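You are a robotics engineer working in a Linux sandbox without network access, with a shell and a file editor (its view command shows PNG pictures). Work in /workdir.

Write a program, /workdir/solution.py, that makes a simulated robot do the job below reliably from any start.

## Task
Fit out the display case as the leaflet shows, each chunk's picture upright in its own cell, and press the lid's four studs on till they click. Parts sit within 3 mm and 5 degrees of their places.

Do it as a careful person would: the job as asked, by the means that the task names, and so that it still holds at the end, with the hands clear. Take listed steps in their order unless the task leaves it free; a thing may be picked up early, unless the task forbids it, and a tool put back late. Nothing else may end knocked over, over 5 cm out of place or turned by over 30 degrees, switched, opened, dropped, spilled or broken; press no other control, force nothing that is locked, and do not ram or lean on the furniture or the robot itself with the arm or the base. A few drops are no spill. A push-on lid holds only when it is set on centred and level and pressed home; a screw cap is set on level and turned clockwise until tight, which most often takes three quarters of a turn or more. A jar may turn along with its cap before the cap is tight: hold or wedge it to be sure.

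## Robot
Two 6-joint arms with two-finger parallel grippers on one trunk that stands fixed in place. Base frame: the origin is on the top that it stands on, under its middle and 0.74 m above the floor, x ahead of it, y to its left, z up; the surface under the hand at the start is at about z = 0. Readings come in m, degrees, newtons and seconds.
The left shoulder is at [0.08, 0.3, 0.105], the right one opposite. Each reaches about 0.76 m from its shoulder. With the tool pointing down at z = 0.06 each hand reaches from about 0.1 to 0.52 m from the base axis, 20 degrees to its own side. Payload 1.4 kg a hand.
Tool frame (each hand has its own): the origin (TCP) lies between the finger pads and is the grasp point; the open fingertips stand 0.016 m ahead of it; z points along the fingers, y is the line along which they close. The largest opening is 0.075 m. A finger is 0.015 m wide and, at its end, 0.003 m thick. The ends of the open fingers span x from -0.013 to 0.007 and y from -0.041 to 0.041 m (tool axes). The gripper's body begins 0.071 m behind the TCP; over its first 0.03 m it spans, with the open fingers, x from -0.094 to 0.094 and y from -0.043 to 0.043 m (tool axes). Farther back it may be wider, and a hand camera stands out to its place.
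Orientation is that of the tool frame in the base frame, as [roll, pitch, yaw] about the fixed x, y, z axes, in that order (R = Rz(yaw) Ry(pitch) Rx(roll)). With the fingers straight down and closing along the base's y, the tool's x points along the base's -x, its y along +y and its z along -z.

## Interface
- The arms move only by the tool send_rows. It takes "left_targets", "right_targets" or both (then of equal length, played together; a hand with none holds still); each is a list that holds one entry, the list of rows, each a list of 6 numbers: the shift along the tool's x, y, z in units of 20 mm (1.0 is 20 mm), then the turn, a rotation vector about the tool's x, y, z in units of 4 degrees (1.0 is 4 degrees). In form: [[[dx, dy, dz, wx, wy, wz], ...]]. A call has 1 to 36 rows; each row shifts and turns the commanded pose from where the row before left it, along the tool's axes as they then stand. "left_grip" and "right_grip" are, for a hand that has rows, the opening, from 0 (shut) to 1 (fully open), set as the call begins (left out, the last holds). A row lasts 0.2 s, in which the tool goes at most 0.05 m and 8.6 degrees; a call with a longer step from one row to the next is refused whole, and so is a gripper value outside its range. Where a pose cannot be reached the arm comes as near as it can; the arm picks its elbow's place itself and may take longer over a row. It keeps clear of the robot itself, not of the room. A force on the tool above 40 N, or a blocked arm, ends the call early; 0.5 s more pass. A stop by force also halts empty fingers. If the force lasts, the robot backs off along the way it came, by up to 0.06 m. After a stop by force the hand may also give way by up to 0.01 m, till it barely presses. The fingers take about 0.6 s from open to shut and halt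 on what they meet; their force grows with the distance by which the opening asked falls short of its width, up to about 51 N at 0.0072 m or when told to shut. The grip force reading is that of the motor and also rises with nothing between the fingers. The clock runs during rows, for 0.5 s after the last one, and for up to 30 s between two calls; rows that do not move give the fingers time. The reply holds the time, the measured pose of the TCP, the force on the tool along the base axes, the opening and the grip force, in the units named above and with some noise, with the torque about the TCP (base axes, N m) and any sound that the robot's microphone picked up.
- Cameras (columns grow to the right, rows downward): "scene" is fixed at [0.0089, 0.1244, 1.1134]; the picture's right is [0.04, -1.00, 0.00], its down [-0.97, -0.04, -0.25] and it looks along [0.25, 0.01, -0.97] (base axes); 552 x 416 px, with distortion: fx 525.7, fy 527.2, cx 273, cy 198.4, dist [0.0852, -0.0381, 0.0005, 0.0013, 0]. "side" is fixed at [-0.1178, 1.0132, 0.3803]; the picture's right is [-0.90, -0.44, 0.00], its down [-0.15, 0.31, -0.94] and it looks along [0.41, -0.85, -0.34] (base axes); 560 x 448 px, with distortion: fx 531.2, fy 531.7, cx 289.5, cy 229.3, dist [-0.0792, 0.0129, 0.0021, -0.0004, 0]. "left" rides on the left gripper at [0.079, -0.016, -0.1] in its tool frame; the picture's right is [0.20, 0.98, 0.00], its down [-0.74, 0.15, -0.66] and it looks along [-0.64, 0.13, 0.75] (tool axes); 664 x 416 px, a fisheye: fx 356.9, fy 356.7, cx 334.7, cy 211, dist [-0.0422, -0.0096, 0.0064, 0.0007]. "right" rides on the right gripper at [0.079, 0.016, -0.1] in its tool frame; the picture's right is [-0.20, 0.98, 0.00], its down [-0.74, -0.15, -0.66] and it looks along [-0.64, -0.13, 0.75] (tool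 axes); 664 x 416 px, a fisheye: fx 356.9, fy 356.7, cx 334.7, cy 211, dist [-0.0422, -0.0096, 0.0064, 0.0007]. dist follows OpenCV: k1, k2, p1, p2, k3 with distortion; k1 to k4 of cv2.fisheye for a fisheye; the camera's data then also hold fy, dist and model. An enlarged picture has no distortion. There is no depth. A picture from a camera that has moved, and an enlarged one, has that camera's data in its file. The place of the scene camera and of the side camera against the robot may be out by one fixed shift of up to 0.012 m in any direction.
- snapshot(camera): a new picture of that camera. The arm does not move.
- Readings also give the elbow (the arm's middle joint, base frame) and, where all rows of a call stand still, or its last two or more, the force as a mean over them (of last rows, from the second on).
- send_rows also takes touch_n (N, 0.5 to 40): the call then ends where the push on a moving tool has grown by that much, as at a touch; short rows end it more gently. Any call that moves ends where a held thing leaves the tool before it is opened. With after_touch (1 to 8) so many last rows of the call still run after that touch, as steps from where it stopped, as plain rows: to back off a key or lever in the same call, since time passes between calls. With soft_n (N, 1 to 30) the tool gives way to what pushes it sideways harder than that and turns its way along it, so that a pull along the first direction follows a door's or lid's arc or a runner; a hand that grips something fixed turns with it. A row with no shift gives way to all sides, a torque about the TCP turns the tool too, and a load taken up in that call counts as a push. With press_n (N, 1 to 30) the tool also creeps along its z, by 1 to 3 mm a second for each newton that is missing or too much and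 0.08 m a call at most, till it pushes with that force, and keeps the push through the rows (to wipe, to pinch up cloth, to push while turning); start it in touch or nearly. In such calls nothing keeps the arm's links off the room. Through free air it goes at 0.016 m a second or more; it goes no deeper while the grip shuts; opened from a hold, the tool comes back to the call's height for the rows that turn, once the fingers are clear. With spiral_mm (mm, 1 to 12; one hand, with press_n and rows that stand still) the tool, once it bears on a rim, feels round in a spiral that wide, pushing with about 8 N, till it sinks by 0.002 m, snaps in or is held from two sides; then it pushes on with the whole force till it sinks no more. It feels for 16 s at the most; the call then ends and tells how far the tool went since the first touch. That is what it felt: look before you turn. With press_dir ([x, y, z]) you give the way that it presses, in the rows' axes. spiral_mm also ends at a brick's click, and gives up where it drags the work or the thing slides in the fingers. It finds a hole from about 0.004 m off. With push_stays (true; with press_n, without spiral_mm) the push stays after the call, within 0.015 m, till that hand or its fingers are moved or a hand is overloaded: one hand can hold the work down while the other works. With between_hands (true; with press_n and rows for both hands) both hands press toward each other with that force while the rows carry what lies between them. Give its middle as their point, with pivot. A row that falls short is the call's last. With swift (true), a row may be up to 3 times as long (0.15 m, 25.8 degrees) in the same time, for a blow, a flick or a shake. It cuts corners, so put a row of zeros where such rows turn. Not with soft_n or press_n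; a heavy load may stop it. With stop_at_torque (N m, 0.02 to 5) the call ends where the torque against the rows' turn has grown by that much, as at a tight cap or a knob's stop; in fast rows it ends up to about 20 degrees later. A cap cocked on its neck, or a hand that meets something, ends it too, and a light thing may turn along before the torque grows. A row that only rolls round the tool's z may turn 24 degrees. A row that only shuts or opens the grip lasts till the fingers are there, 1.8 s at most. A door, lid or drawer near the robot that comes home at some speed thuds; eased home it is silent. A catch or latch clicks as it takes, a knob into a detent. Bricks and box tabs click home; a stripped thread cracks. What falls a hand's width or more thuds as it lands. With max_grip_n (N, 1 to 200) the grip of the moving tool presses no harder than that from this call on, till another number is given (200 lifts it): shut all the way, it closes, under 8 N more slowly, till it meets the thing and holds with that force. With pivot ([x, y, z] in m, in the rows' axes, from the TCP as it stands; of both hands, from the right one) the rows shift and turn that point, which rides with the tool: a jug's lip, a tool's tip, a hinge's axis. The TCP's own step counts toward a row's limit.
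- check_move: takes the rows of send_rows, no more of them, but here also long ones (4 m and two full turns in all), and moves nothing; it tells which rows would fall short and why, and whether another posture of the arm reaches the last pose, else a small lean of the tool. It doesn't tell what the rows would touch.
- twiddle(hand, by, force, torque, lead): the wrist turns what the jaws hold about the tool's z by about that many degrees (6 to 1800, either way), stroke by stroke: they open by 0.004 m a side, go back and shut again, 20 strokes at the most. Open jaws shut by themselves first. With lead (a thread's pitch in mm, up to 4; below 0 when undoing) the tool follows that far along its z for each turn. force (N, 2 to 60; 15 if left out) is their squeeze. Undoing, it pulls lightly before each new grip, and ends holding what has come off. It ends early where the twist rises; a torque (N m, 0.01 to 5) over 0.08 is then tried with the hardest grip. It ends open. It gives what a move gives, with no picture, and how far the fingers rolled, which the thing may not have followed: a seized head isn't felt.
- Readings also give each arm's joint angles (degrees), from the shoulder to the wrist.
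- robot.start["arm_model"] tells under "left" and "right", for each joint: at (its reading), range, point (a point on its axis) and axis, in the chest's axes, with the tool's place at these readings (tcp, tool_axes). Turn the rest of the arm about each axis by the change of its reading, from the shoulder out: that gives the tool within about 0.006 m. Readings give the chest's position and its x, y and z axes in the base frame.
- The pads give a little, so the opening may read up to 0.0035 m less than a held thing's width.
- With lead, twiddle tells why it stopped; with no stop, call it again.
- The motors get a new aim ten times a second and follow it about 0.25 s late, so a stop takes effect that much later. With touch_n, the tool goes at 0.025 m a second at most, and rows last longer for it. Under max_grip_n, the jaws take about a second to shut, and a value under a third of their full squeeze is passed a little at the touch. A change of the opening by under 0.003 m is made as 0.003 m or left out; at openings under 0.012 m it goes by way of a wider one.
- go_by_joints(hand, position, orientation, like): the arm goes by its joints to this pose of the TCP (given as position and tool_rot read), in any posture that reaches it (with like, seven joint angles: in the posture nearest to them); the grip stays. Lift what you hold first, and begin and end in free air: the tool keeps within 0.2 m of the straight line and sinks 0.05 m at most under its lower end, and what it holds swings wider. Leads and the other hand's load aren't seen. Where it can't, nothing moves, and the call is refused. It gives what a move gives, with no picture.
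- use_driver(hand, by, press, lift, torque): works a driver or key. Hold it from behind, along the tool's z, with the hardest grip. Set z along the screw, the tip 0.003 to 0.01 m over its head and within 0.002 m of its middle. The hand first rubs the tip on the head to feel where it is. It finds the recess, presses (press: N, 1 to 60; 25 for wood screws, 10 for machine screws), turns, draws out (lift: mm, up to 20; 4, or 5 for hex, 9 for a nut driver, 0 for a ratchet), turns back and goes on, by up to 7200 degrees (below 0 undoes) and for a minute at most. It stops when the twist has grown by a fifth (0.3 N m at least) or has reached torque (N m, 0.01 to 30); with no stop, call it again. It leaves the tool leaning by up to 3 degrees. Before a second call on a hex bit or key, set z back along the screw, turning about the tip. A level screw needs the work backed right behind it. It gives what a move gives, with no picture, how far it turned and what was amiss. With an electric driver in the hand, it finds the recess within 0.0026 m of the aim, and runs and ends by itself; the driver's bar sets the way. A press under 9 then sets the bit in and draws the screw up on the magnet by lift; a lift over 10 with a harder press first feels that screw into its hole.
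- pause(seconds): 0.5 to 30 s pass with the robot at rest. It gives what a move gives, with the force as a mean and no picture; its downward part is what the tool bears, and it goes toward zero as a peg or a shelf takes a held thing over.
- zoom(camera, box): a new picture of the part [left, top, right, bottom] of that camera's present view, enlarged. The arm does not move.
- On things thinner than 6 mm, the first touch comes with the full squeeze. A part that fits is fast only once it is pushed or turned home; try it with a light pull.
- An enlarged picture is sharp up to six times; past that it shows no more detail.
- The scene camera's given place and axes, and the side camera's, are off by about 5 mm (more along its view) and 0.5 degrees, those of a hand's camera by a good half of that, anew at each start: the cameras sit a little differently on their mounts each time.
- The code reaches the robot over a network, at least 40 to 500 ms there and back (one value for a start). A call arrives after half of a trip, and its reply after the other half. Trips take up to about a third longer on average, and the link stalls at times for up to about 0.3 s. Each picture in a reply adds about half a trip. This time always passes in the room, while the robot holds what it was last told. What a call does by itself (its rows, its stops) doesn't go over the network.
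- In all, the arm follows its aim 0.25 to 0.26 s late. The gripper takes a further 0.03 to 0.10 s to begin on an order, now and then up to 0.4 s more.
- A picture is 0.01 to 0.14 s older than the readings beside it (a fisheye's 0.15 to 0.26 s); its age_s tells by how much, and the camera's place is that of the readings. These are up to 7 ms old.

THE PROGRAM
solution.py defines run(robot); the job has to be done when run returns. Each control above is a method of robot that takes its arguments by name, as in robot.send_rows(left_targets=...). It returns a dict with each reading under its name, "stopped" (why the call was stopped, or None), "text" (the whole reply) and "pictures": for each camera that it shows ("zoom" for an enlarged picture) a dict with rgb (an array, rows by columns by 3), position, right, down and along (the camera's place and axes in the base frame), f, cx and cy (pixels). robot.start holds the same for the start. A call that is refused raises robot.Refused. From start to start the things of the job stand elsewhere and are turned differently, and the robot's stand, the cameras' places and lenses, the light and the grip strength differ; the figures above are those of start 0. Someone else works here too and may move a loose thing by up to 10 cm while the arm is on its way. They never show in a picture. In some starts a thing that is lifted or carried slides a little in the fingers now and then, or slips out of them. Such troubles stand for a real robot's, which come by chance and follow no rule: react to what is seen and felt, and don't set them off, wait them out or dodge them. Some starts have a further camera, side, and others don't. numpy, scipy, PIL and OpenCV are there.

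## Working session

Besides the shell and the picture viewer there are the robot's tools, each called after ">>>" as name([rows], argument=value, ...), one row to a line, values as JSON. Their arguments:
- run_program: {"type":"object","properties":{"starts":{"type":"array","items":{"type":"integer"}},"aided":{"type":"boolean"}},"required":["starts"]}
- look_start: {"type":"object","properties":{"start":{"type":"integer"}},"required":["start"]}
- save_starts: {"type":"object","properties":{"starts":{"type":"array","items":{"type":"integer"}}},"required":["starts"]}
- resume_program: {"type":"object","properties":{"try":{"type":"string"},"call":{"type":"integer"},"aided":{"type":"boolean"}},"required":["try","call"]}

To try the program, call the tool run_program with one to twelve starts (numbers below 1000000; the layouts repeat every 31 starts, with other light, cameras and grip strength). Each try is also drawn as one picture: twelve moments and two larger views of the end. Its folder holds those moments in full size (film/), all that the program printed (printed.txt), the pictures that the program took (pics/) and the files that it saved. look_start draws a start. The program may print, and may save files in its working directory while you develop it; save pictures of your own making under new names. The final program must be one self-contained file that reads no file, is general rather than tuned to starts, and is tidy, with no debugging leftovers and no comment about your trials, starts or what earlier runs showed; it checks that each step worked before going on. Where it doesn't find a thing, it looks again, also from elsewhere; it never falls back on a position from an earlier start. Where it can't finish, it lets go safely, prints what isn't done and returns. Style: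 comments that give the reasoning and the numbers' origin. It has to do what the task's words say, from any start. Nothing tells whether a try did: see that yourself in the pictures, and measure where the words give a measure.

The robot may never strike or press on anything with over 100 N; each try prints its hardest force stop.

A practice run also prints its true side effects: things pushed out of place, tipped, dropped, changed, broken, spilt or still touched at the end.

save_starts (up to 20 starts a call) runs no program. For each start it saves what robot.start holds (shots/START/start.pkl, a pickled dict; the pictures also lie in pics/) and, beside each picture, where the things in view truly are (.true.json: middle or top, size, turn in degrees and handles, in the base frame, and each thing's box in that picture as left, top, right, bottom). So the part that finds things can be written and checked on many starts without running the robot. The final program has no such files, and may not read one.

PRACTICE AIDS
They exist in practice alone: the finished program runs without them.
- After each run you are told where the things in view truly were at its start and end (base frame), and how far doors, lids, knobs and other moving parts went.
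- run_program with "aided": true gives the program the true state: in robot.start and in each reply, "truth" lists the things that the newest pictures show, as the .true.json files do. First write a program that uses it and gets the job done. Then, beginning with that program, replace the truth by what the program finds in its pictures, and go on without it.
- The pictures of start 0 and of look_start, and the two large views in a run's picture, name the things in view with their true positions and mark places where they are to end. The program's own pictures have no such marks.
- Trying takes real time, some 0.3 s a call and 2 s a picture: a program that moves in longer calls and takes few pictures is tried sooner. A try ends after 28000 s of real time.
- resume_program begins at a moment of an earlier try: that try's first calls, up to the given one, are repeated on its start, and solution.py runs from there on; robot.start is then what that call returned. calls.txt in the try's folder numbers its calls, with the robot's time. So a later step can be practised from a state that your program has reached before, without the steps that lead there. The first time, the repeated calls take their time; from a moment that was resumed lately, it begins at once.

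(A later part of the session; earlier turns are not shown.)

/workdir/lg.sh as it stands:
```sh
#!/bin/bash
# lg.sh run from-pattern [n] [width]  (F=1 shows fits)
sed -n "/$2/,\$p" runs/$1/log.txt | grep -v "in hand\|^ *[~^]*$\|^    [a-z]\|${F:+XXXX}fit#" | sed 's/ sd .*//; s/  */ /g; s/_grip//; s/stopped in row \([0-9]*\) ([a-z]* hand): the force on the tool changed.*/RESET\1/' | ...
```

>>> run_program(starts=[97,104,108,112,114,115,116,117,118,119,120,121], aided=true)

```text
start 97: the program ran to its end; ended at 1058 s after 478 calls; force stops 0; side effects: none; picture: runs/053_start97/film.png
truly, at the start (base frame, m): display case middle [0.281, 0.072, 0.024], turned 0.0 degrees; long divider middle [0.338, 0.357, 0.019], turned -90.0 degrees; short divider middle [0.242, 0.357, 0.019], turned -90.0 degrees; short divider middle [0.274, 0.357, 0.019], turned -90.0 degrees; short divider middle [0.306, 0.357, 0.019], turned -90.0 degrees; red painted chunk middle [0.181, -0.285, 0.01], turned 78.0 degrees; yellow painted chunk middle [0.294, -0.105, 0.01], turned -62.0 degrees; blue painted chunk middle [0.178, -0.457, 0.01], turned 153.0 degrees; pink painted chunk middle [0.304, -0.382, 0.01], turned 127.0 degrees; green painted chunk middle [0.352, -0.516, 0.01], turned 100.0 degrees; black painted chunk middle [0.283, -0.169, 0.01], turned -16.0 degrees; orange painted chunk middle [0.277, -0.536, 0.01], turned 30.0 degrees; purple painted chunk middle [0.174, -0.165, 0.01], turned -126.0 degrees; clear lid middle [0.559, -0.336, 0.012], turned 129.0 degrees; press stud middle [0.304, 0.182, 0.008], turned -127.0 degrees; press stud middle [0.446, 0.234, 0.008], turned 18.0 degrees
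truly, at the end (base frame, m): display case middle [0.281, 0.073, 0.024], turned 0.0 degrees; long divider middle [0.281, 0.073, 0.022], turned 0.0 degrees; short divider middle [0.349, 0.074, 0.022], turned -90.0 degrees; short divider middle [0.213, 0.073, 0.022], turned -90.0 degrees; short divider middle [0.281, 0.073, 0.022], turned -90.0 degrees; red painted chunk middle [0.179, 0.104, 0.018], turned 0.0 degrees; yellow painted chunk middle [0.248, 0.103, 0.018], turned 0.0 degrees; blue painted chunk middle [0.314, 0.103, 0.018], turned 0.0 degrees; pink painted chunk middle [0.382, 0.104, 0.018], turned 0.0 degrees; green painted chunk middle [0.18, 0.042, 0.018], turned 1.0 degrees; black painted chunk middle [0.247, 0.042, 0.018], turned 1.0 degrees; orange painted chunk middle [0.316, 0.041, 0.018], turned 0.0 degrees; purple painted chunk middle [0.382, 0.043, 0.018], turned 0.0 degrees; clear lid middle [0.339, 0.346, 0.026], turned -27.0 degrees; press stud middle [0.304, 0.182, 0.008], turned -127.0 degrees; press stud middle [0.446, 0.234, 0.008], turned 18.0 degrees
Giving up: there is no spot to put the lid on.
Not fitted: lid, stud 1, stud 2, stud 3, stud 4

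start 104: the program ran to its end; ended at 828 s after 394 calls; force stops 0; side effects: none; picture: runs/053_start104/film.png
truly, at the start (base frame, m): display case middle [0.231, 0.161, 0.024], turned -94.0 degrees; long divider middle [0.328, 0.48, 0.019], turned -73.0 degrees; short divider middle [0.237, 0.451, 0.019], turned -73.0 degrees; short divider middle [0.267, 0.461, 0.019], turned -73.0 degrees; short divider middle [0.298, 0.47, 0.019], turned -73.0 degrees; red painted chunk middle [0.321, -0.113, 0.01], turned 106.0 degrees; yellow painted chunk middle [0.283, -0.21, 0.01], turned -178.0 degrees; blue painted chunk middle [0.418, -0.315, 0.01], turned 100.0 degrees; pink painted chunk middle [0.368, 0.205, 0.01], turned 147.0 degrees; green painted chunk middle [0.382, -0.025, 0.01], turned 170.0 degrees; black painted chunk middle [0.224, -0.25, 0.01], turned -29.0 degrees; orange painted chunk middle [0.218, -0.148, 0.01], turned -3.0 degrees; purple painted chunk middle [0.293, -0.42, 0.01], turned -152.0 degrees; clear lid middle [0.538, -0.172, 0.012], turned 168.0 degrees; press stud middle [0.404, 0.326, 0.008], turned 115.0 degrees; press stud middle [0.528, 0.539, 0.008], turned 84.0 degrees
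truly, at the end (base frame, m): display case middle [0.231, 0.161, 0.024], turned -95.0 degrees; long divider middle [0.231, 0.161, 0.022], turned -95.0 degrees; short divider middle [0.225, 0.093, 0.022], turned -4.0 degrees; short divider middle [0.236, 0.228, 0.022], turned -5.0 degrees; short divider middle [0.231, 0.161, 0.022], turned -4.0 degrees; red painted chunk middle [0.275, 0.262, 0.018], turned -93.0 degrees; yellow painted chunk middle [0.266, 0.193, 0.018], turned -94.0 degrees; blue painted chunk middle [0.259, 0.125, 0.018], turned -94.0 degrees; pink painted chunk middle [0.255, 0.057, 0.018], turned -94.0 degrees; green painted chunk middle [0.209, 0.265, 0.018], turned -95.0 degrees; black painted chunk middle [0.204, 0.198, 0.018], turned -95.0 degrees; orange painted chunk middle [0.198, 0.13, 0.018], turned -94.0 degrees; purple painted chunk middle [0.192, 0.062, 0.018], turned -94.0 degrees; clear lid middle [0.34, 0.376, 0.042], turned -86.0 degrees; press stud middle [0.419, 0.326, 0.008], turned 116.0 degrees; press stud middle [0.528, 0.539, 0.008], turned 84.0 degrees
Giving up: there is no spot to put the lid on.
Not fitted: lid, stud 1, stud 2, stud 3, stud 4

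start 108: the program ran to its end; ended at 1753 s after 817 calls; force stops 0; side effects: none; picture: runs/053_start108/film.png
truly, at the start (base frame, m): display case middle [0.34, 0.2, 0.024], turned -90.0 degrees; long divider middle [0.45, 0.526, 0.019], turned -101.0 degrees; short divider middle [0.356, 0.545, 0.019], turned -101.0 degrees; short divider middle [0.387, 0.539, 0.019], turned -101.0 degrees; short divider middle [0.419, 0.533, 0.019], turned -101.0 degrees; red painted chunk middle [0.315, -0.134, 0.01], turned 93.0 degrees; yellow painted chunk middle [0.334, -0.36, 0.01], turned -108.0 degrees; blue painted chunk middle [0.12, 0.083, 0.01], turned -125.0 degrees; pink painted chunk middle [0.459, 0.124, 0.01], turned 147.0 degrees; green painted chunk middle [0.274, -0.287, 0.01], turned 130.0 degrees; black painted chunk middle [0.099, 0.159, 0.01], turned -60.0 degrees; orange painted chunk middle [0.308, -0.016, 0.01], turned -162.0 degrees; purple painted chunk middle [0.464, 0.222, 0.01], turned 122.0 degrees; clear lid middle [0.529, -0.13, 0.012], turned -29.0 degrees; press stud middle [0.248, 0.653, 0.008], turned 52.0 degrees; press stud middle [0.456, 0.325, 0.008], turned 77.0 degrees
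truly, at the end (base frame, m): display case middle [0.341, 0.2, 0.024], turned -90.0 degrees; long divider middle [0.341, 0.2, 0.022], turned 90.0 degrees; short divider middle [0.34, 0.132, 0.022], turned -180.0 degrees; short divider middle [0.34, 0.268, 0.022], turned 180.0 degrees; short divider middle [0.34, 0.2, 0.022], turned -180.0 degrees; red painted chunk middle [0.371, 0.302, 0.018], turned -90.0 degrees; yellow painted chunk middle [0.373, 0.235, 0.018], turned -90.0 degrees; blue painted chunk middle [0.371, 0.166, 0.018], turned -91.0 degrees; pink painted chunk middle [0.372, 0.098, 0.018], turned -90.0 degrees; green painted chunk middle [0.309, 0.302, 0.018], turned -90.0 degrees; black painted chunk middle [0.309, 0.234, 0.018], turned -90.0 degrees; orange painted chunk middle [0.311, 0.166, 0.018], turned -90.0 degrees; purple painted chunk middle [0.309, 0.098, 0.018], turned -90.0 degrees; clear lid middle [0.342, 0.201, 0.048], turned -90.0 degrees; press stud middle [0.406, 0.339, 0.048], turned 141.0 degrees; press stud middle [0.405, 0.061, 0.048], turned -178.0 degrees
The display case is fitted out and its studs have clicked.

start 112: the program ran to its end; ended at 1881 s after 778 calls; force stops 0; side effects: none; picture: runs/053_start112/film.png
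truly, at the start (base frame, m): display case middle [0.287, 0.152, 0.024], turned -171.0 degrees; long divider middle [0.399, 0.464, 0.019], turned -84.0 degrees; short divider middle [0.303, 0.453, 0.019], turned -84.0 degrees; short divider middle [0.335, 0.457, 0.019], turned -84.0 degrees; short divider middle [0.367, 0.46, 0.019], turned -84.0 degrees; red painted chunk middle [0.249, -0.258, 0.01], turned -32.0 degrees; yellow painted chunk middle [0.387, -0.187, 0.01], turned -72.0 degrees; blue painted chunk middle [0.132, -0.238, 0.01], turned 20.0 degrees; pink painted chunk middle [0.323, -0.242, 0.01], turned 67.0 degrees; green painted chunk middle [0.265, -0.034, 0.01], turned 143.0 degrees; black painted chunk middle [0.111, -0.078, 0.01], turned 50.0 degrees; orange painted chunk middle [0.092, -0.158, 0.01], turned -141.0 degrees; purple painted chunk middle [0.343, -0.032, 0.01], turned 16.0 degrees; clear lid middle [0.581, -0.206, 0.012], turned 72.0 degrees; press stud middle [0.454, 0.336, 0.008], turned -80.0 degrees; press stud middle [0.45, 0.376, 0.008], turned -70.0 degrees
truly, at the end (base frame, m): display case middle [0.287, 0.153, 0.024], turned -171.0 degrees; long divider middle [0.287, 0.153, 0.022], turned 9.0 degrees; short divider middle [0.22, 0.143, 0.022], turned 99.0 degrees; short divider middle [0.354, 0.164, 0.022], turned 99.0 degrees; short divider middle [0.287, 0.153, 0.022], turned 99.0 degrees; red painted chunk middle [0.392, 0.138, 0.018], turned -171.0 degrees; yellow painted chunk middle [0.326, 0.127, 0.018], turned -171.0 degrees; blue painted chunk middle [0.258, 0.118, 0.018], turned -171.0 degrees; pink painted chunk middle [0.191, 0.106, 0.018], turned -171.0 degrees; green painted chunk middle [0.383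, 0.2, 0.018], turned -171.0 degrees; black painted chunk middle [0.316, 0.189, 0.018], turned -171.0 degrees; orange painted chunk middle [0.248, 0.18, 0.018], turned -171.0 degrees; purple painted chunk middle [0.182, 0.168, 0.018], turned -172.0 degrees; clear lid middle [0.288, 0.154, 0.048], turned -171.0 degrees; press stud middle [0.16, 0.068, 0.048], turned 154.0 degrees; press stud middle [0.435, 0.11, 0.048], turned -90.0 degrees
The display case is fitted out and its studs have clicked.

start 114: the program ran to its end; ended at 1472 s after 706 calls; force stops 0; side effects: none; picture: runs/053_start114/film.png
truly, at the start (base frame, m): display case middle [0.35, 0.204, 0.024], turned -92.0 degrees; long divider middle [0.393, 0.543, 0.019], turned -88.0 degrees; short divider middle [0.297, 0.539, 0.019], turned -88.0 degrees; short divider middle [0.329, 0.54, 0.019], turned -88.0 degrees; short divider middle [0.361, 0.542, 0.019], turned -88.0 degrees; red painted chunk middle [0.172, -0.129, 0.01], turned -131.0 degrees; yellow painted chunk middle [0.142, 0.211, 0.01], turned -62.0 degrees; blue painted chunk middle [0.288, -0.194, 0.01], turned -143.0 degrees; pink painted chunk middle [0.105, 0.088, 0.01], turned -15.0 degrees; green painted chunk middle [0.455, 0.019, 0.01], turned 158.0 degrees; black painted chunk middle [0.358, -0.122, 0.01], turned -55.0 degrees; orange painted chunk middle [0.293, -0.019, 0.01], turned -67.0 degrees; purple painted chunk middle [0.231, 0.253, 0.01], turned -163.0 degrees; clear lid middle [0.528, -0.184, 0.012], turned -114.0 degrees; press stud middle [0.197, 0.352, 0.008], turned -89.0 degrees; press stud middle [0.457, 0.424, 0.008], turned 108.0 degrees
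truly, at the end (base frame, m): display case middle [0.349, 0.204, 0.024], turned -92.0 degrees; long divider middle [0.349, 0.204, 0.022], turned -92.0 degrees; short divider middle [0.346, 0.137, 0.022], turned 178.0 degrees; short divider middle [0.352, 0.272, 0.022], turned 178.0 degrees; short divider middle [0.349, 0.205, 0.022], turned 178.0 degrees; red painted chunk middle [0.383, 0.305, 0.018], turned -93.0 degrees; yellow painted chunk middle [0.381, 0.238, 0.018], turned -92.0 degrees; blue painted chunk middle [0.377, 0.171, 0.018], turned -92.0 degrees; pink painted chunk middle [0.377, 0.103, 0.018], turned -92.0 degrees; green painted chunk middle [0.322, 0.308, 0.018], turned -92.0 degrees; black painted chunk middle [0.319, 0.24, 0.018], turned -92.0 degrees; orange painted chunk middle [0.317, 0.171, 0.018], turned -93.0 degrees; purple painted chunk middle [0.314, 0.103, 0.018], turned -92.0 degrees; clear lid middle [0.348, 0.205, 0.048], turned -92.0 degrees; press stud middle [0.279, 0.068, 0.048], turned 180.0 degrees; press stud middle [0.419, 0.341, 0.048], turned 18.0 degrees
The display case is fitted out and its studs have clicked.

start 115: the program ran to its end; ended at 1518 s after 732 calls; force stops 0; side effects: none; picture: runs/053_start115/film.png
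truly, at the start (base frame, m): display case middle [0.233, -0.118, 0.024], turned 107.0 degrees; long divider middle [0.32, 0.235, 0.019], turned -90.0 degrees; short divider middle [0.224, 0.235, 0.019], turned -90.0 degrees; short divider middle [0.256, 0.235, 0.019], turned -90.0 degrees; short divider middle [0.288, 0.235, 0.019], turned -90.0 degrees; red painted chunk middle [0.319, -0.649, 0.01], turned -67.0 degrees; yellow painted chunk middle [0.169, -0.488, 0.01], turned 144.0 degrees; blue painted chunk middle [0.187, -0.642, 0.01], turned -128.0 degrees; pink painted chunk middle [0.3, -0.463, 0.01], turned 2.0 degrees; green painted chunk middle [0.52, -0.304, 0.01], turned -99.0 degrees; black painted chunk middle [0.403, -0.263, 0.01], turned -121.0 degrees; orange painted chunk middle [0.323, -0.4, 0.01], turned 0.0 degrees; purple painted chunk middle [0.407, -0.1, 0.01], turned -45.0 degrees; clear lid middle [0.506, -0.544, 0.012], turned 122.0 degrees; press stud middle [0.087, 0.103, 0.008], turned 179.0 degrees; press stud middle [0.577, 0.275, 0.008], turned -14.0 degrees
truly, at the end (base frame, m): display case middle [0.233, -0.119, 0.024], turned 107.0 degrees; long divider middle [0.233, -0.119, 0.022], turned 107.0 degrees; short divider middle [0.214, -0.054, 0.022], turned -163.0 degrees; short divider middle [0.252, -0.184, 0.022], turned 17.0 degrees; short divider middle [0.233, -0.119, 0.022], turned 17.0 degrees; red painted chunk middle [0.232, -0.226, 0.018], turned 107.0 degrees; yellow painted chunk middle [0.211, -0.16, 0.018], turned 107.0 degrees; blue painted chunk middle [0.192, -0.095, 0.018], turned 107.0 degrees; pink painted chunk middle [0.173, -0.031, 0.018], turned 107.0 degrees; green painted chunk middle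 [0.291, -0.207, 0.018], turned 107.0 degrees; black painted chunk middle [0.271, -0.143, 0.018], turned 106.0 degrees; orange painted chunk middle [0.252, -0.078, 0.018], turned 107.0 degrees; purple painted chunk middle [0.233, -0.011, 0.018], turned 106.0 degrees; clear lid middle [0.232, -0.119, 0.048], turned 107.0 degrees; press stud middle [0.087, 0.103, 0.008], turned 179.0 degrees; press stud middle [0.569, 0.231, 0.008], turned -3.0 degrees
Giving up: no hand can reach the stud 1.
Not fitted: stud 1, stud 2, stud 3, stud 4

start 116: the program ran to its end; ended at 1602 s after 873 calls; force stops 0; side effects: none; picture: runs/053_start116/film.png
truly, at the start (base frame, m): display case middle [0.351, 0.188, 0.024], turned -90.0 degrees; long divider middle [0.312, 0.588, 0.019], turned -61.0 degrees; short divider middle [0.228, 0.541, 0.019], turned -61.0 degrees; short divider middle [0.256, 0.556, 0.019], turned -61.0 degrees; short divider middle [0.284, 0.572, 0.019], turned -61.0 degrees; red painted chunk middle [0.243, -0.008, 0.01], turned 18.0 degrees; yellow painted chunk middle [0.23, 0.2, 0.01], turned 135.0 degrees; blue painted chunk middle [0.241, -0.124, 0.01], turned 138.0 degrees; pink painted chunk middle [0.097, -0.01, 0.01], turned 104.0 degrees; green painted chunk middle [0.32, -0.322, 0.01], turned -32.0 degrees; black painted chunk middle [0.264, -0.289, 0.01], turned 91.0 degrees; orange painted chunk middle [0.305, -0.047, 0.01], turned -95.0 degrees; purple painted chunk middle [0.478, 0.165, 0.01], turned -127.0 degrees; clear lid middle [0.536, -0.155, 0.012], turned -68.0 degrees; press stud middle [0.158, 0.344, 0.008], turned -76.0 degrees; press stud middle [0.435, 0.372, 0.008], turned 71.0 degrees
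truly, at the end (base frame, m): display case middle [0.351, 0.189, 0.024], turned -89.0 degrees; long divider middle [0.351, 0.189, 0.022], turned -89.0 degrees; short divider middle [0.351, 0.121, 0.022], turned 1.0 degrees; short divider middle [0.35, 0.257, 0.022], turned -179.0 degrees; short divider middle [0.351, 0.189, 0.022], turned -179.0 degrees; red painted chunk middle [0.381, 0.291, 0.018], turned -89.0 degrees; yellow painted chunk middle [0.382, 0.223, 0.018], turned -89.0 degrees; blue painted chunk middle [0.383, 0.155, 0.018], turned -90.0 degrees; pink painted chunk middle [0.382, 0.088, 0.018], turned -89.0 degrees; green painted chunk middle [0.319, 0.291, 0.018], turned -90.0 degrees; black painted chunk middle [0.321, 0.222, 0.018], turned -90.0 degrees; orange painted chunk middle [0.321, 0.156, 0.018], turned -89.0 degrees; purple painted chunk middle [0.322, 0.087, 0.018], turned -90.0 degrees; clear lid middle [0.35, 0.188, 0.048], turned -89.0 degrees; press stud middle [0.288, 0.049, 0.048], turned 18.0 degrees; press stud middle [0.284, 0.327, 0.048], turned -154.0 degrees
The display case is fitted out and its studs have clicked.

start 117: the program ran to its end; ended at 1715 s after 807 calls; force stops 0; side effects: none; picture: runs/053_start117/film.png
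truly, at the start (base frame, m): display case middle [0.333, -0.023, 0.024], turned 99.0 degrees; long divider middle [0.371, 0.352, 0.019], turned -88.0 degrees; short divider middle [0.275, 0.349, 0.019], turned -88.0 degrees; short divider middle [0.307, 0.35, 0.019], turned -88.0 degrees; short divider middle [0.339, 0.351, 0.019], turned -88.0 degrees; red painted chunk middle [0.49, -0.141, 0.01], turned 46.0 degrees; yellow painted chunk middle [0.376, -0.223, 0.01], turned 151.0 degrees; blue painted chunk middle [0.318, -0.421, 0.01], turned -19.0 degrees; pink painted chunk middle [0.176, -0.061, 0.01], turned 156.0 degrees; green painted chunk middle [0.17, -0.219, 0.01], turned 119.0 degrees; black painted chunk middle [0.261, -0.528, 0.01], turned 112.0 degrees; orange painted chunk middle [0.391, -0.565, 0.01], turned -131.0 degrees; purple painted chunk middle [0.211, -0.384, 0.01], turned -154.0 degrees; clear lid middle [0.509, -0.366, 0.012], turned 84.0 degrees; press stud middle [0.084, 0.091, 0.008], turned 161.0 degrees; press stud middle [0.255, 0.228, 0.008], turned -10.0 degrees
truly, at the end (base frame, m): display case middle [0.338, -0.023, 0.024], turned 101.0 degrees; long divider middle [0.338, -0.023, 0.022], turned -79.0 degrees; short divider middle [0.324, 0.044, 0.022], turned 11.0 degrees; short divider middle [0.351, -0.09, 0.022], turned 11.0 degrees; short divider middle [0.338, -0.023, 0.022], turned 11.0 degrees; red painted chunk middle [0.324, -0.132, 0.018], turned 100.0 degrees; yellow painted chunk middle [0.312, -0.064, 0.018], turned 101.0 degrees; blue painted chunk middle [0.301, 0.004, 0.018], turned 101.0 degrees; pink painted chunk middle [0.288, 0.073, 0.018], turned 101.0 degrees; green painted chunk middle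 [0.386, -0.119, 0.018], turned 101.0 degrees; black painted chunk middle [0.374, -0.051, 0.018], turned 102.0 degrees; orange painted chunk middle [0.362, 0.016, 0.018], turned 101.0 degrees; purple painted chunk middle [0.348, 0.082, 0.018], turned 101.0 degrees; clear lid middle [0.338, -0.024, 0.048], turned 101.0 degrees; press stud middle [0.3, -0.172, 0.048], turned -101.0 degrees; press stud middle [0.248, 0.101, 0.048], turned -105.0 degrees
Not fitted: red chunk

start 118: the program ran to its end; ended at 1572 s after 786 calls; force stops 0; side effects: none; picture: runs/053_start118/film.png
truly, at the start (base frame, m): display case middle [0.359, 0.214, 0.024], turned -95.0 degrees; long divider middle [0.262, 0.529, 0.019], turned -106.0 degrees; short divider middle [0.169, 0.555, 0.019], turned -106.0 degrees; short divider middle [0.2, 0.547, 0.019], turned -106.0 degrees; short divider middle [0.231, 0.538, 0.019], turned -106.0 degrees; red painted chunk middle [0.141, -0.176, 0.01], turned 51.0 degrees; yellow painted chunk middle [0.206, 0.145, 0.01], turned 113.0 degrees; blue painted chunk middle [0.211, -0.2, 0.01], turned -79.0 degrees; pink painted chunk middle [0.093, 0.005, 0.01], turned 0.0 degrees; green painted chunk middle [0.259, -0.033, 0.01], turned 44.0 degrees; black painted chunk middle [0.315, -0.107, 0.01], turned 78.0 degrees; orange painted chunk middle [0.184, -0.276, 0.01], turned -27.0 degrees; purple painted chunk middle [0.229, -0.094, 0.01], turned -145.0 degrees; clear lid middle [0.468, -0.124, 0.012], turned -81.0 degrees; press stud middle [0.634, 0.599, 0.008], turned -45.0 degrees; press stud middle [0.501, 0.328, 0.008], turned -156.0 degrees
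truly, at the end (base frame, m): display case middle [0.362, 0.205, 0.024], turned -93.0 degrees; long divider middle [0.362, 0.205, 0.022], turned -93.0 degrees; short divider middle [0.359, 0.137, 0.022], turned 178.0 degrees; short divider middle [0.365, 0.273, 0.022], turned 177.0 degrees; short divider middle [0.362, 0.205, 0.022], turned 178.0 degrees; red painted chunk middle [0.399, 0.305, 0.018], turned -93.0 degrees; yellow painted chunk middle [0.395, 0.238, 0.018], turned -92.0 degrees; blue painted chunk middle [0.392, 0.17, 0.018], turned -92.0 degrees; pink painted chunk middle [0.389, 0.103, 0.018], turned -92.0 degrees; green painted chunk middle [0.337, 0.309, 0.018], turned -93.0 degrees; black painted chunk middle [0.332, 0.241, 0.018], turned -93.0 degrees; orange painted chunk middle [0.33, 0.173, 0.018], turned -93.0 degrees; purple painted chunk middle [0.327, 0.105, 0.018], turned -92.0 degrees; clear lid middle [0.361, 0.206, 0.048], turned -93.0 degrees; press stud middle [0.291, 0.069, 0.048], turned 83.0 degrees; press stud middle [0.421, 0.063, 0.048], turned 171.0 degrees
The display case is fitted out and its studs have clicked.

start 119: the program ran to its end; ended at 1983 s after 988 calls; force stops 0; side effects: none; picture: runs/053_start119/film.png
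truly, at the start (base frame, m): display case middle [0.301, 0.147, 0.024], turned -1.0 degrees; long divider middle [0.384, 0.382, 0.019], turned -113.0 degrees; short divider middle [0.295, 0.419, 0.019], turned -113.0 degrees; short divider middle [0.325, 0.407, 0.019], turned -113.0 degrees; short divider middle [0.354, 0.395, 0.019], turned -113.0 degrees; red painted chunk middle [0.307, -0.077, 0.01], turned -103.0 degrees; yellow painted chunk middle [0.221, -0.145, 0.01], turned -152.0 degrees; blue painted chunk middle [0.347, -0.229, 0.01], turned -176.0 degrees; pink painted chunk middle [0.299, 0.001, 0.01], turned -156.0 degrees; green painted chunk middle [0.171, -0.251, 0.01], turned 22.0 degrees; black painted chunk middle [0.29, -0.259, 0.01], turned 164.0 degrees; orange painted chunk middle [0.236, -0.036, 0.01], turned 98.0 degrees; purple painted chunk middle [0.152, -0.048, 0.01], turned 132.0 degrees; clear lid middle [0.546, -0.068, 0.012], turned 11.0 degrees; press stud middle [0.264, 0.561, 0.008], turned -77.0 degrees; press stud middle [0.28, 0.297, 0.008], turned 129.0 degrees
truly, at the end (base frame, m): display case middle [0.301, 0.144, 0.024], turned -1.0 degrees; long divider middle [0.301, 0.144, 0.022], turned 179.0 degrees; short divider middle [0.369, 0.143, 0.022], turned 89.0 degrees; short divider middle [0.233, 0.145, 0.022], turned 89.0 degrees; short divider middle [0.301, 0.144, 0.022], turned 89.0 degrees; red painted chunk middle [0.199, 0.177, 0.018], turned 0.0 degrees; yellow painted chunk middle [0.267, 0.175, 0.018], turned -1.0 degrees; blue painted chunk middle [0.334, 0.176, 0.018], turned -1.0 degrees; pink painted chunk middle [0.403, 0.174, 0.018], turned 0.0 degrees; green painted chunk middle [0.198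, 0.115, 0.018], turned -1.0 degrees; black painted chunk middle [0.267, 0.115, 0.018], turned 0.0 degrees; orange painted chunk middle [0.335, 0.114, 0.018], turned -1.0 degrees; purple painted chunk middle [0.402, 0.113, 0.018], turned -1.0 degrees; clear lid middle [0.3, 0.144, 0.048], turned -1.0 degrees; press stud middle [0.161, 0.081, 0.048], turned -78.0 degrees; press stud middle [0.163, 0.211, 0.048], turned 127.0 degrees
The display case is fitted out and its studs have clicked.

start 120: the program ran to its end; ended at 3252 s after 1310 calls; force stops 0; side effects: none; picture: runs/053_start120/film.png
truly, at the start (base frame, m): display case middle [0.306, 0.116, 0.024], turned 9.0 degrees; long divider middle [0.319, 0.394, 0.019], turned -73.0 degrees; short divider middle [0.227, 0.366, 0.019], turned -73.0 degrees; short divider middle [0.257, 0.375, 0.019], turned -73.0 degrees; short divider middle [0.288, 0.385, 0.019], turned -73.0 degrees; red painted chunk middle [0.252, -0.109, 0.01], turned 163.0 degrees; yellow painted chunk middle [0.398, -0.308, 0.01], turned -171.0 degrees; blue painted chunk middle [0.207, -0.034, 0.01], turned -84.0 degrees; pink painted chunk middle [0.438, -0.084, 0.01], turned -162.0 degrees; green painted chunk middle [0.084, -0.121, 0.01], turned -147.0 degrees; black painted chunk middle [0.156, -0.269, 0.01], turned 151.0 degrees; orange painted chunk middle [0.194, -0.205, 0.01], turned -105.0 degrees; purple painted chunk middle [0.346, -0.138, 0.01], turned 123.0 degrees; clear lid middle [0.56, -0.318, 0.012], turned -72.0 degrees; press stud middle [0.464, 0.607, 0.008], turned -94.0 degrees; press stud middle [0.389, 0.431, 0.008], turned 51.0 degrees
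truly, at the end (base frame, m): display case middle [0.139, 0.572, 0.046], turned 36.0 degrees; long divider middle [0.139, 0.572, 0.044], turned 36.0 degrees; short divider middle [0.194, 0.612, 0.044], turned -54.0 degrees; short divider middle [0.083, 0.532, 0.044], turned -54.0 degrees; short divider middle [0.139, 0.571, 0.044], turned -54.0 degrees; red painted chunk middle [0.021, 0.538, 0.028], turned 35.0 degrees; yellow painted chunk middle [0.093, 0.577, 0.031], turned 34.0 degrees; blue painted chunk middle [0.151, 0.615, 0.032], turned 34.0 degrees; pink painted chunk middle [0.205, 0.67, 0.028], turned 37.0 degrees; green painted chunk middle [0.062, 0.488, 0.046], turned 34.0 degrees; black painted chunk middle [0.127, 0.527, 0.048], turned 37.0 degrees; orange painted chunk middle [0.184, 0.568, 0.048], turned 36.0 degrees; purple painted chunk middle [0.238, 0.619, 0.045], turned 43.0 degrees; clear lid middle [0.152, 0.56, 0.012], turned 0.0 degrees; press stud middle [0.464, 0.607, 0.008], turned -94.0 degrees; press stud middle [0.389, 0.431, 0.008], turned 51.0 degrees
Giving up: the lid was not found.
Not fitted: lid, stud 1, stud 2, stud 3, stud 4

start 121: the program ran to its end; ended at 1456 s after 758 calls; force stops 0; side effects: none; picture: runs/053_start121/film.png
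truly, at the start (base frame, m): display case middle [0.338, 0.2, 0.024], turned -90.0 degrees; long divider middle [0.318, 0.584, 0.019], turned -67.0 degrees; short divider middle [0.23, 0.546, 0.019], turned -67.0 degrees; short divider middle [0.26, 0.559, 0.019], turned -67.0 degrees; short divider middle [0.289, 0.572, 0.019], turned -67.0 degrees; red painted chunk middle [0.132, 0.081, 0.01], turned -36.0 degrees; yellow painted chunk middle [0.268, -0.153, 0.01], turned -120.0 degrees; blue painted chunk middle [0.338, 0.0, 0.01], turned 75.0 degrees; pink painted chunk middle [0.227, 0.299, 0.01], turned 21.0 degrees; green painted chunk middle [0.436, -0.175, 0.01], turned -94.0 degrees; black painted chunk middle [0.101, -0.179, 0.01], turned 73.0 degrees; orange painted chunk middle [0.299, -0.085, 0.01], turned 79.0 degrees; purple painted chunk middle [0.484, 0.103, 0.01], turned 40.0 degrees; clear lid middle [0.576, -0.123, 0.012], turned -92.0 degrees; press stud middle [0.444, 0.364, 0.008], turned 68.0 degrees; press stud middle [0.287, 0.412, 0.008], turned 53.0 degrees
truly, at the end (base frame, m): display case middle [0.337, 0.2, 0.024], turned -90.0 degrees; long divider middle [0.337, 0.2, 0.022], turned -90.0 degrees; short divider middle [0.337, 0.133, 0.022], turned -180.0 degrees; short divider middle [0.337, 0.268, 0.022], turned -180.0 degrees; short divider middle [0.337, 0.2, 0.022], turned -180.0 degrees; red painted chunk middle [0.367, 0.304, 0.018], turned -89.0 degrees; yellow painted chunk middle [0.367, 0.235, 0.018], turned -89.0 degrees; blue painted chunk middle [0.369, 0.166, 0.018], turned -89.0 degrees; pink painted chunk middle [0.369, 0.098, 0.018], turned -90.0 degrees; green painted chunk middle [0.304, 0.302, 0.018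], turned -90.0 degrees; black painted chunk middle [0.306, 0.235, 0.018], turned -89.0 degrees; orange painted chunk middle [0.307, 0.167, 0.018], turned -89.0 degrees; purple painted chunk middle [0.307, 0.099, 0.018], turned -90.0 degrees; clear lid middle [0.338, 0.199, 0.048], turned -90.0 degrees; press stud middle [0.402, 0.34, 0.048], turned -50.0 degrees; press stud middle [0.272, 0.339, 0.048], turned 39.0 degrees
The display case is fitted out and its studs have clicked.
```

```bash
cd /workdir; for d in runs/053_*; do echo "== $(basename $d)"; sed -n '/VARIANT/,$p' $d/log.txt | grep "VARIANT\|shallow\|pressed\|after wiggle\|JOLT\|SETBACK\|plan stud\|plan .*chunk" | sed 's/^ *[0-9]* *//; s/  */ /g; s/\[ /[/' | awk '{if($2=="VARIANT")printf "\n%s:",$3; else if($2=="shallow"||$2=="pressed") printf " %s%.0f",substr($2,1,1),$5; else if($2=="after") printf " a%.0f",$6; else if($2=="JOLT") printf " JOLT@%s",$1; else if($2=="plan") printf " <%s%s>",$3,($3=="stud"?$4:""); else printf " %s",substr($2,8)}' | cut -c1-260; echo; done
```

```text
== 053_start104

B: s5 p-0 a-1
C: #1 #2 #3 #4 #5 #6 #7 #8 #9 #10 #11 #12 #13 #14 #15 #16 #17

== 053_start108

B: s5 p-1 a-0
C: s14 p10 a-1
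B: s6 p-1 a-0
C: s15 p10 a-1
A: s10 p10 a10 s9 p9 a5 s6 p6 a-2
B: s6 p-0 a0 <stud1> <stud2> <stud3> <stud4>

== 053_start112

B: s7 p-0 a-0
C: s14 p4 a-1
B: s6 p-1 a-1
C: s14 p3 a-1
A: s6 p6 a-1
B: s5 p-1 a-1 <stud1> <stud2> <stud3> <stud4>

== 053_start114

B: #1 s6 p-1 a-1
C: s15 p6 a-1
B: s5 p-1 a-1
C: s15 p7 a-1
A: s6 p6 a-1
B: s6 p-1 a-1 <stud1> <stud2> <stud3> <stud4>

== 053_start115

B: s6 p0 a0
C: s15 p10 a3 s7 p-0 a-0
B: s6 p-1 a-1
C: s14 p8 a-1
A: s7 p7 a-0
B: s5 p0 a-0 <stud1> #3 #4 #5 #6 #7 #8 #9 #10 #11 #12 <stud1> #13 #14 #15 #16 #17 #18

== 053_start116

B: s6 p-0 a-0
C: #3 s13 p3 a3
B: #4 s5 p-0 a-0
C: s14 p3 a3
A: s5 p5 a-0
B: s8 p7 a-0 <stud1> <stud2> <stud3> <stud4> #5 <stud4> #6 <stud4> #7 <stud4>

== 053_start117

B: s6 p1 a-1
C: s15 p8 a6 s5 p-0 a-0
B: s5 p0 a0
C: s13 p11 a6 s6 p-0 a-0
A: s10 p10 a10 s5 p5 a-1
B: s6 p0 a0 <stud1> <stud2> JOLT@717 JOLT@720 <stud3> <stud4>

== 053_start118

B: s6 p0 a0
C: s14 p4 a-1
B: s6 p-0 a0
C: s14 p4 a-1
A: s6 p6 a-0
B: s6 p-1 a-1 <stud1> <stud2> <stud3> <stud4> JOLT@724 JOLT@725 #2 <stud4> #3 <stud4>

== 053_start119

B: s6 JOLT@426 p-1 a-1 <red> <yellow> <blue> <green> <black> <orange> s6 p-1 a-1
C: s16 p5 a-1
B: s6 p-1 a-1
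C: s14 p4 a-1
A: s6 p6 a-1
B: s5 p-1 a-1 <stud1> <stud2> <stud3> <stud4>

== 053_start120

B: s7 p-0 a-0
C: #2 s15 p10 a8 s4 p0 a0 <yellow> <pink> <orange> s14 p2 a2
B: #3 JOLT@616 #4 #5 #6 JOLT@646 JOLT@647 #7 #8 JOLT@650 JOLT@652 #9 #10 #11 #12 #13 #14 #15 #16 #17 #18

== 053_start121

B: #2 s5 p-1 a-1
C: s15 p5 a-1
B: s6 p-1 a-1
C: s15 p5 a-1
A: #3 s6 p6 a-0
B: s6 p-1 a-1 <stud1> <stud2> <stud3> <stud4>

== 053_start97

B: s6 p0 a0
C: #4 #5 #6 #7 #8 #9 #10 #11 #12 #13 #14 #15 #16 #17 #18 #19 #20
```

```bash
cd /workdir && for r in 119 117 118; do echo == $r; grep -B5 -A3 JOLT runs/053_start$r/log.txt | grep -v "fit#\|in hand" | sed 's/  */ /g; s/stopped in row \([0-9]*\) ([a-z]* hand): the force on the tool changed.*/RESET\1/' | cut -c1-330; done
```

```text
== 119
1170 424 line up [ 0.58 -0.47 17.24 -0.18 0.1 0.23] 1.0737962808225892
1172 425 send l 4 {} [300.2 148.8 71. ] F [-0.21, -0.25, -1.68] gap 0.0213 
1184 426 send l 36 {} [300.2 148.6 61.6] F [1.4, -0.4, -2.1] gap 0.0213 
1184 426 shallow [-0.6 -0.2 5.74 0.07 0.28 0.29]
1189 426 JOLT {dis: [0,-2,0,0],red: [0,-1,0,1],yel: [-1,-1,0,1],blu: [-1,0,0,1],pin: [-2,0,0,1],gre: [0,1,0,0],ora: [0,-1,0,0]}
1189 427 send l 7 {'press_n': 4} [300.5 147.8 54.5] F [0.27, 0.02, -0.11] gap 0.0213 
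1189 427 pressed [-0.3 -1.27 -1.21 -0.38 0.2 0.48]
== 117
1888 715 line up [-0.03 0.24 12.66 0.26 0.07 0.12] 0.2535950049987984
1890 716 send r 4 {} [ 287.8 -159.4 65.3] F [-0.15, 0.03, 0.05] gap 0.0147 
1897 717 send r 15 {'press_n': 3} [ 288. -159.3 62.8] F [0.26, 0.45, 3.48] gap 0.0147 
1897 717 touch [-1.31 0.47 7.4 0.17 0.07 -0.18]
1946 717 JOLT {dis: [1,0,0,1],red: [2,0,0,0],yel: [2,0,0,1],blu: [1,0,0,1],pin: [1,0,0,0],gre: [2,0,0,1],bla: [1,0,0,1],ora: [0,0,0,1],pur: [0,0,0,1]}
1946 718 send r 7 {'press_n': 8, 'spiral_mm': 6} [ 293.2 -159.7 56.8] F [-0.41, 1.15, 8.04] gap 0.0147 stopped in row 7 (right hand): it sank and bears again, or is held from two sides; the commanded pose is now the measured one the right tool went since the first touch: [0.0054, 0.0006, -0.0056] stopped in row 7 (right hand): i
1949 719 send r 12 {'touch_n': 0.5} [ 293.2 -159.6 56.9] F [-1.8, 0.1, -0.1] gap 0.0147 RESET2
1949 719 sought [-2.39 -3.95 2.16 3.68 0.68 -1.34]
1955 720 send r 7 {'press_n': 20} [ 294. -159. 53.5] F [0.38, 4.38, 17.15] gap 0.0147 heard: snap
1959 720 JOLT {dis: [4,0,0,1],red: [4,-2,0,1],yel: [3,-2,0,1],blu: [2,-1,0,1],pin: [1,-1,0,2],gre: [5,0,0,1],bla: [4,1,0,1],ora: [3,1,0,1],pur: [1,0,0,0]}
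1959 721 send r 12 {'touch_n': 0.5} [ 298.3 -159.1 57.8] F [0.0, 1.7, 12.6] gap 0.0147 RESET2
1963 722 send r 5 {'right_grip': 0.43} [ 296.7 -159.4 55.1] F [-0.06, 0.3, 2.63] gap 0.0318 
1966 723 send r 7 {} [ 296.1 -157.3 98.1] F [-1.01, -0.76, -0.8] gap 0.0318 
== 118
1813 723 line up [-0.19 0.31 12.68 -0.07 0.7 0.15] 0.3519368091383195
1814 724 send l 4 {} [275.1 88.3 70.5] F [-0.15, 0.03, 0.66] gap 0.0146 
1825 724 JOLT {dis: [1,-1,0,0],red: [0,-1,0,0],blu: [1,-1,0,1],pin: [1,-1,0,0],gre: [0,-1,0,0],bla: [0,-2,0,1],ora: [0,-2,0,0],pur: [0,-1,0,1]}
1825 725 send l 15 {'press_n': 3} [277.4 84.9 61.9] F [-1.03, 1.5, 3.43] gap 0.0146 
1825 725 touch [ 3.61 2.31 1.26 0.6 -1. -0.29]
1825 725 sought [ 3.61 2.31 1.26 0.6 -1. -0.29]
1835 725 JOLT {dis: [3,-7,0,2],red: [0,-5,0,2],blu: [4,-6,0,2],pin: [7,-6,0,2],gre: [-1,-8,0,2],bla: [2,-8,0,2],ora: [4,-8,0,2],pur: [7,-9,0,2]}
1835 726 send l 7 {'press_n': 20} [284.6 75.7 55.8] F [-4.66, 7.04, 14.94] gap 0.0146 
1838 727 send l 12 {'touch_n': 0.5} [285.9 73.5 60. ] F [-4.7, 6.1, 9.3] gap 0.0146 RESET3
1843 728 send l 5 {'left_grip': 0.43} [286.2 73.3 61.3] F [-0.34, 0.32, 0.14] gap 0.0317 
```

```bash
cd /workdir && ./lg.sh 053_start104 "VARIANT C" 22 170; echo; ./lg.sh 053_start97 "VARIANT C" 14 170; echo; ./lg.sh 053_start115 "plan stud 1" 40 200
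```

```text
1084 371 VARIANT C
1084 371 plan lid at [0.24 0.16 0.04] taking 0.00 direct 0.00 left tilt 0 None
1087 372 send l 22 {'left': 0.53} [230.1 171.6 100.8] F [0.37, -0.3, 0.27] gap 0.04 
1090 374 send l 5 {} [231.2 171.6 79.8] F [-0.23, -0.39, 0.47] gap 0.04 
1092 376 send l 7 {} [231.5 174.5 53.1] F [0.06, -0.71, 0.89] gap 0.04 
1093 377 send l 4 {} [231.7 172.5 53.6] F [-0.67, 0.9, -0.39] gap 0.04 
1093 377 at grasp [-0.83 0.67 0.07 0. 0.11 0.25]
1099 378 send l 5 {'left': 0.0} [232.3 173.2 53.6] F [0.35, -0.9, 0.15] gap 0.0214 
1102 379 send l 7 {} [232.3 172.6 98.4] F [0.04, 0.02, -2.85] gap 0.0214 
1103 379 SETBACK#1 there is no spot to put the lid on @ lift_lid set_aside
1103 379 SETBACK#2 there is no spot to put the lid on @ lift_lid set_aside
1104 379 SETBACK#3 there is no spot to put the lid on @ set_aside
1105 379 SETBACK#4 there is no spot to put the lid on @ lift_lid set_aside
1105 379 SETBACK#5 there is no spot to put the lid on @ set_aside
1106 379 SETBACK#6 there is no spot to put the lid on @ lift_lid set_aside
1107 379 SETBACK#7 there is no spot to put the lid on @ set_aside
1108 379 SETBACK#8 there is no spot to put the lid on @ lift_lid set_aside
1108 379 SETBACK#9 there is no spot to put the lid on @ set_aside
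1109 379 SETBACK#10 there is no spot to put the lid on @ lift_lid set_aside
1109 379 SETBACK#11 there is no spot to put the lid on @ set_aside
1110 379 SETBACK#12 there is no spot to put the lid on @ lift_lid set_aside
1111 379 SETBACK#13 there is no spot to put the lid on @ set_aside

1350 448 VARIANT C
1350 448 plan lid at [0.29 0.08 0.04] taking 0.00 direct 0.00 left tilt 0 None
1352 449 send l 9 {'left': 0.53} [281.6 81. 103.1] F [-0.93, 1.55, -0.5] gap 0.0399 
1354 451 send l 5 {} [280.5 78.4 79.5] F [0.24, -0.16, 0.87] gap 0.0399 
1356 453 send l 7 {} [281. 78.3 55.3] F [-0.53, 0.29, 0.37] gap 0.0399 
1356 453 at grasp [-0.69 0.55 -0.25 0. -0.05 -0.12]
1360 454 send l 5 {'left': 0.0} [280.4 78.8 54.5] F [0.46, -1.95, 1.79] gap 0.0213 
1363 455 send l 7 {} [280.4 77.6 97.6] F [-0.34, -0.03, -3.44] gap 0.0213 
1363 455 SETBACK#4 there is no spot to put the lid on @ lift_lid set_aside
1364 455 SETBACK#5 there is no spot to put the lid on @ lift_lid set_aside
1364 455 SETBACK#6 there is no spot to put the lid on @ set_aside
1365 455 SETBACK#7 there is no spot to put the lid on @ lift_lid set_aside
1365 455 SETBACK#8 there is no spot to put the lid on @ set_aside
1366 455 SETBACK#9 there is no spot to put the lid on @ lift_lid set_aside

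1685 659 plan stud 1 at [ 0.58 0.27 -0. ] taking 0.97 direct 1.39 left tilt 20 None
1689 660 send r 24 {} [ 308.7 -335.6 175.1] F [0.42, 0.58, 0.95] gap 0.075 
1690 661 send l 11 {'left': 0.43} [541.1 282.2 106.5] F [-2.98, 0.27, -0.97] gap 0.0321 
1691 662 surprise 4.169519733928067
1691 662 surprise 3.850988793655414
1693 663 send l 8 {} [561.9 277.1 41.3] F [-1.77, -0.13, 0.26] gap 0.0321 
1695 666 send l 7 {} [572.7 276.8 19.6] F [0.18, 0.27, 0.82] gap 0.0321 
1696 667 send l 4 {} [570.5 277.4 16.7] F [2.78, 0.24, -0.16] gap 0.0321 
1696 667 at grasp [ 0.57 -0.24 2.3 -0.05 -0.23 0.08]
1698 668 send l 5 {'left': 0.0} [570.2 277.5 15.6] F [3.13, 0.17, 0.74] gap 0.0147 
1700 669 send l 11 {} [551.5 277.7 72.4] F [0.6, 0.3, -0.9] gap 0.0 stopped in row 7 (left hand): the held thing left the tool; the commanded pose is now the measured one stopped in row 7 (left hand):
1700 669 SETBACK#3 the left arm was held up @ install place fetch take withdraw move follow
1701 670 send l 7 {} [546.9 277.1 115.1] F [-1.34, 0.11, -0.96] gap 0.0 
1703 671 send l 11 {} [300.4 343.3 161.2] F [-0.37, -0.79, 0.79] gap 0.0 
1713 678 FOUND stud 1 ['on_side'] [571.53 225.09 8. ] z [0.1 1. 0. ] x [ 0. 0. -1.] TRUE [([0.568, 0.232, 0.008], -6.0, 88)]
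1718 679 send l 22 {'left': 1.0} [477.3 276.5 182.7] F [-0.42, -0.32, -0.23] gap 0.0748 
1725 680 FOUND stud 1 ['on_side'] [575.25 227.19 8. ] z [-0.14 -0.99 -0. ] x [ 0. 0. -1.] TRUE [([0.568, 0.232, 0.008], -6.0, 88)]
1725 680 SETBACK#4 no hand can reach the stud 1 @ install place fetch drag_clear
1728 681 send l 4 {'left': 1.0} [477.3 279.7 181. ] F [1.32, 0.25, 0.37] gap 0.0748 
1733 682 FOUND stud 1 ['on_side'] [575.16 226.52 8. ] z [-0.06 -1. -0. ] x [ 0. 0. -1.] TRUE [([0.568, 0.232, 0.008], -6.0, 88)]
1733 682 SETBACK#5 no hand can reach the stud 1 @ install place fetch drag_clear
1736 683 send l 4 {'left': 1.0} [477.3 279.7 181. ] F [0.8, -0.1, 0.9] gap 0.0748 left hand out of reach, approached as far as the arm can: row 1 (row 1: joint 4 at its end (1 is at the shoulder); sho
1742 684 FOUND stud 1 ['on_side'] [575.37 226.66 8. ] z [-0.07 -1. -0. ] x [ 0. 0. -1.] TRUE [([0.568, 0.232, 0.008], -6.0, 88)]
1742 684 SETBACK#6 no hand can reach the stud 1 @ install place fetch drag_clear
1745 685 send l 4 {'left': 1.0} [477.4 278.7 181.9] F [2.23, 0.71, 0.78] gap 0.0748 
1751 686 FOUND stud 1 ['on_side'] [575.42 226.01 8. ] z [ 0.07 -1. -0. ] x [-0. 0. -1.] TRUE [([0.568, 0.232, 0.008], -6.0, 88)]
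1751 686 SETBACK#7 no hand can reach the stud 1 @ install place fetch drag_clear
1754 687 send l 4 {'left': 1.0} [477.4 278.7 181.9] F [1.82, 1.11, 0.69] gap 0.0748 
1759 688 FOUND stud 1 ['on_side'] [575.65 225.53 8. ] z [-0.06 -1. -0. ] x [ 0. 0. -1.] TRUE [([0.568, 0.232, 0.008], -6.0, 88)]
1759 688 SETBACK#8 no hand can reach the stud 1 @ install place fetch drag_clear
1761 689 send l 4 {'left': 1.0} [477.4 278.7 181.9] F [2.1, -0.3, 1.2] gap 0.0748 left hand out of reach, approached as far as the arm can: row 1 (row 1: joint 4 at its end (1 is at the shoulder); sho
1766 690 FOUND stud 1 ['on_side'] [575.63 225.61 8. ] z [-0.01 -1. -0. ] x [ 0. 0. -1.] TRUE [([0.568, 0.232, 0.008], -6.0, 88)]
1766 690 SETBACK#9 no hand can reach the stud 1 @ install place fetch drag_clear
1769 691 send l 4 {'left': 1.0} [478.3 278.5 184.3] F [-1.93, -0.96, -1.26] gap 0.0748 
1774 692 FOUND stud 1 ['on_side'] [575.41 225.23 8. ] z [-0.1 -1. -0. ] x [ 0. 0. -1.] TRUE [([0.568, 0.232, 0.008], -6.0, 88)]
1774 692 SETBACK#10 no hand can reach the stud 1 @ install place fetch drag_clear
1778 693 send l 4 {'left': 1.0} [477.2 278.3 181.9] F [1.86, 1.03, 0.53] gap 0.0748 
1783 694 FOUND stud 1 ['on_side'] [575.61 225.85 8. ] z [-0.01 -1. -0. ] x [ 0. 0. -1.] TRUE [([0.568, 0.232, 0.008], -6.0, 88)]
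1783 694 SETBACK#11 no hand can reach the stud 1 @ install place fetch drag_clear
1786 695 send l 4 {'left': 1.0} [477.2 278.3 181.9] F [2.7, 0.4, 1.2] gap 0.0748 left hand out of reach, approached as far as the arm can: row 2 (row 2: joint 4 at its end (1 is at the shoulder); shor
```

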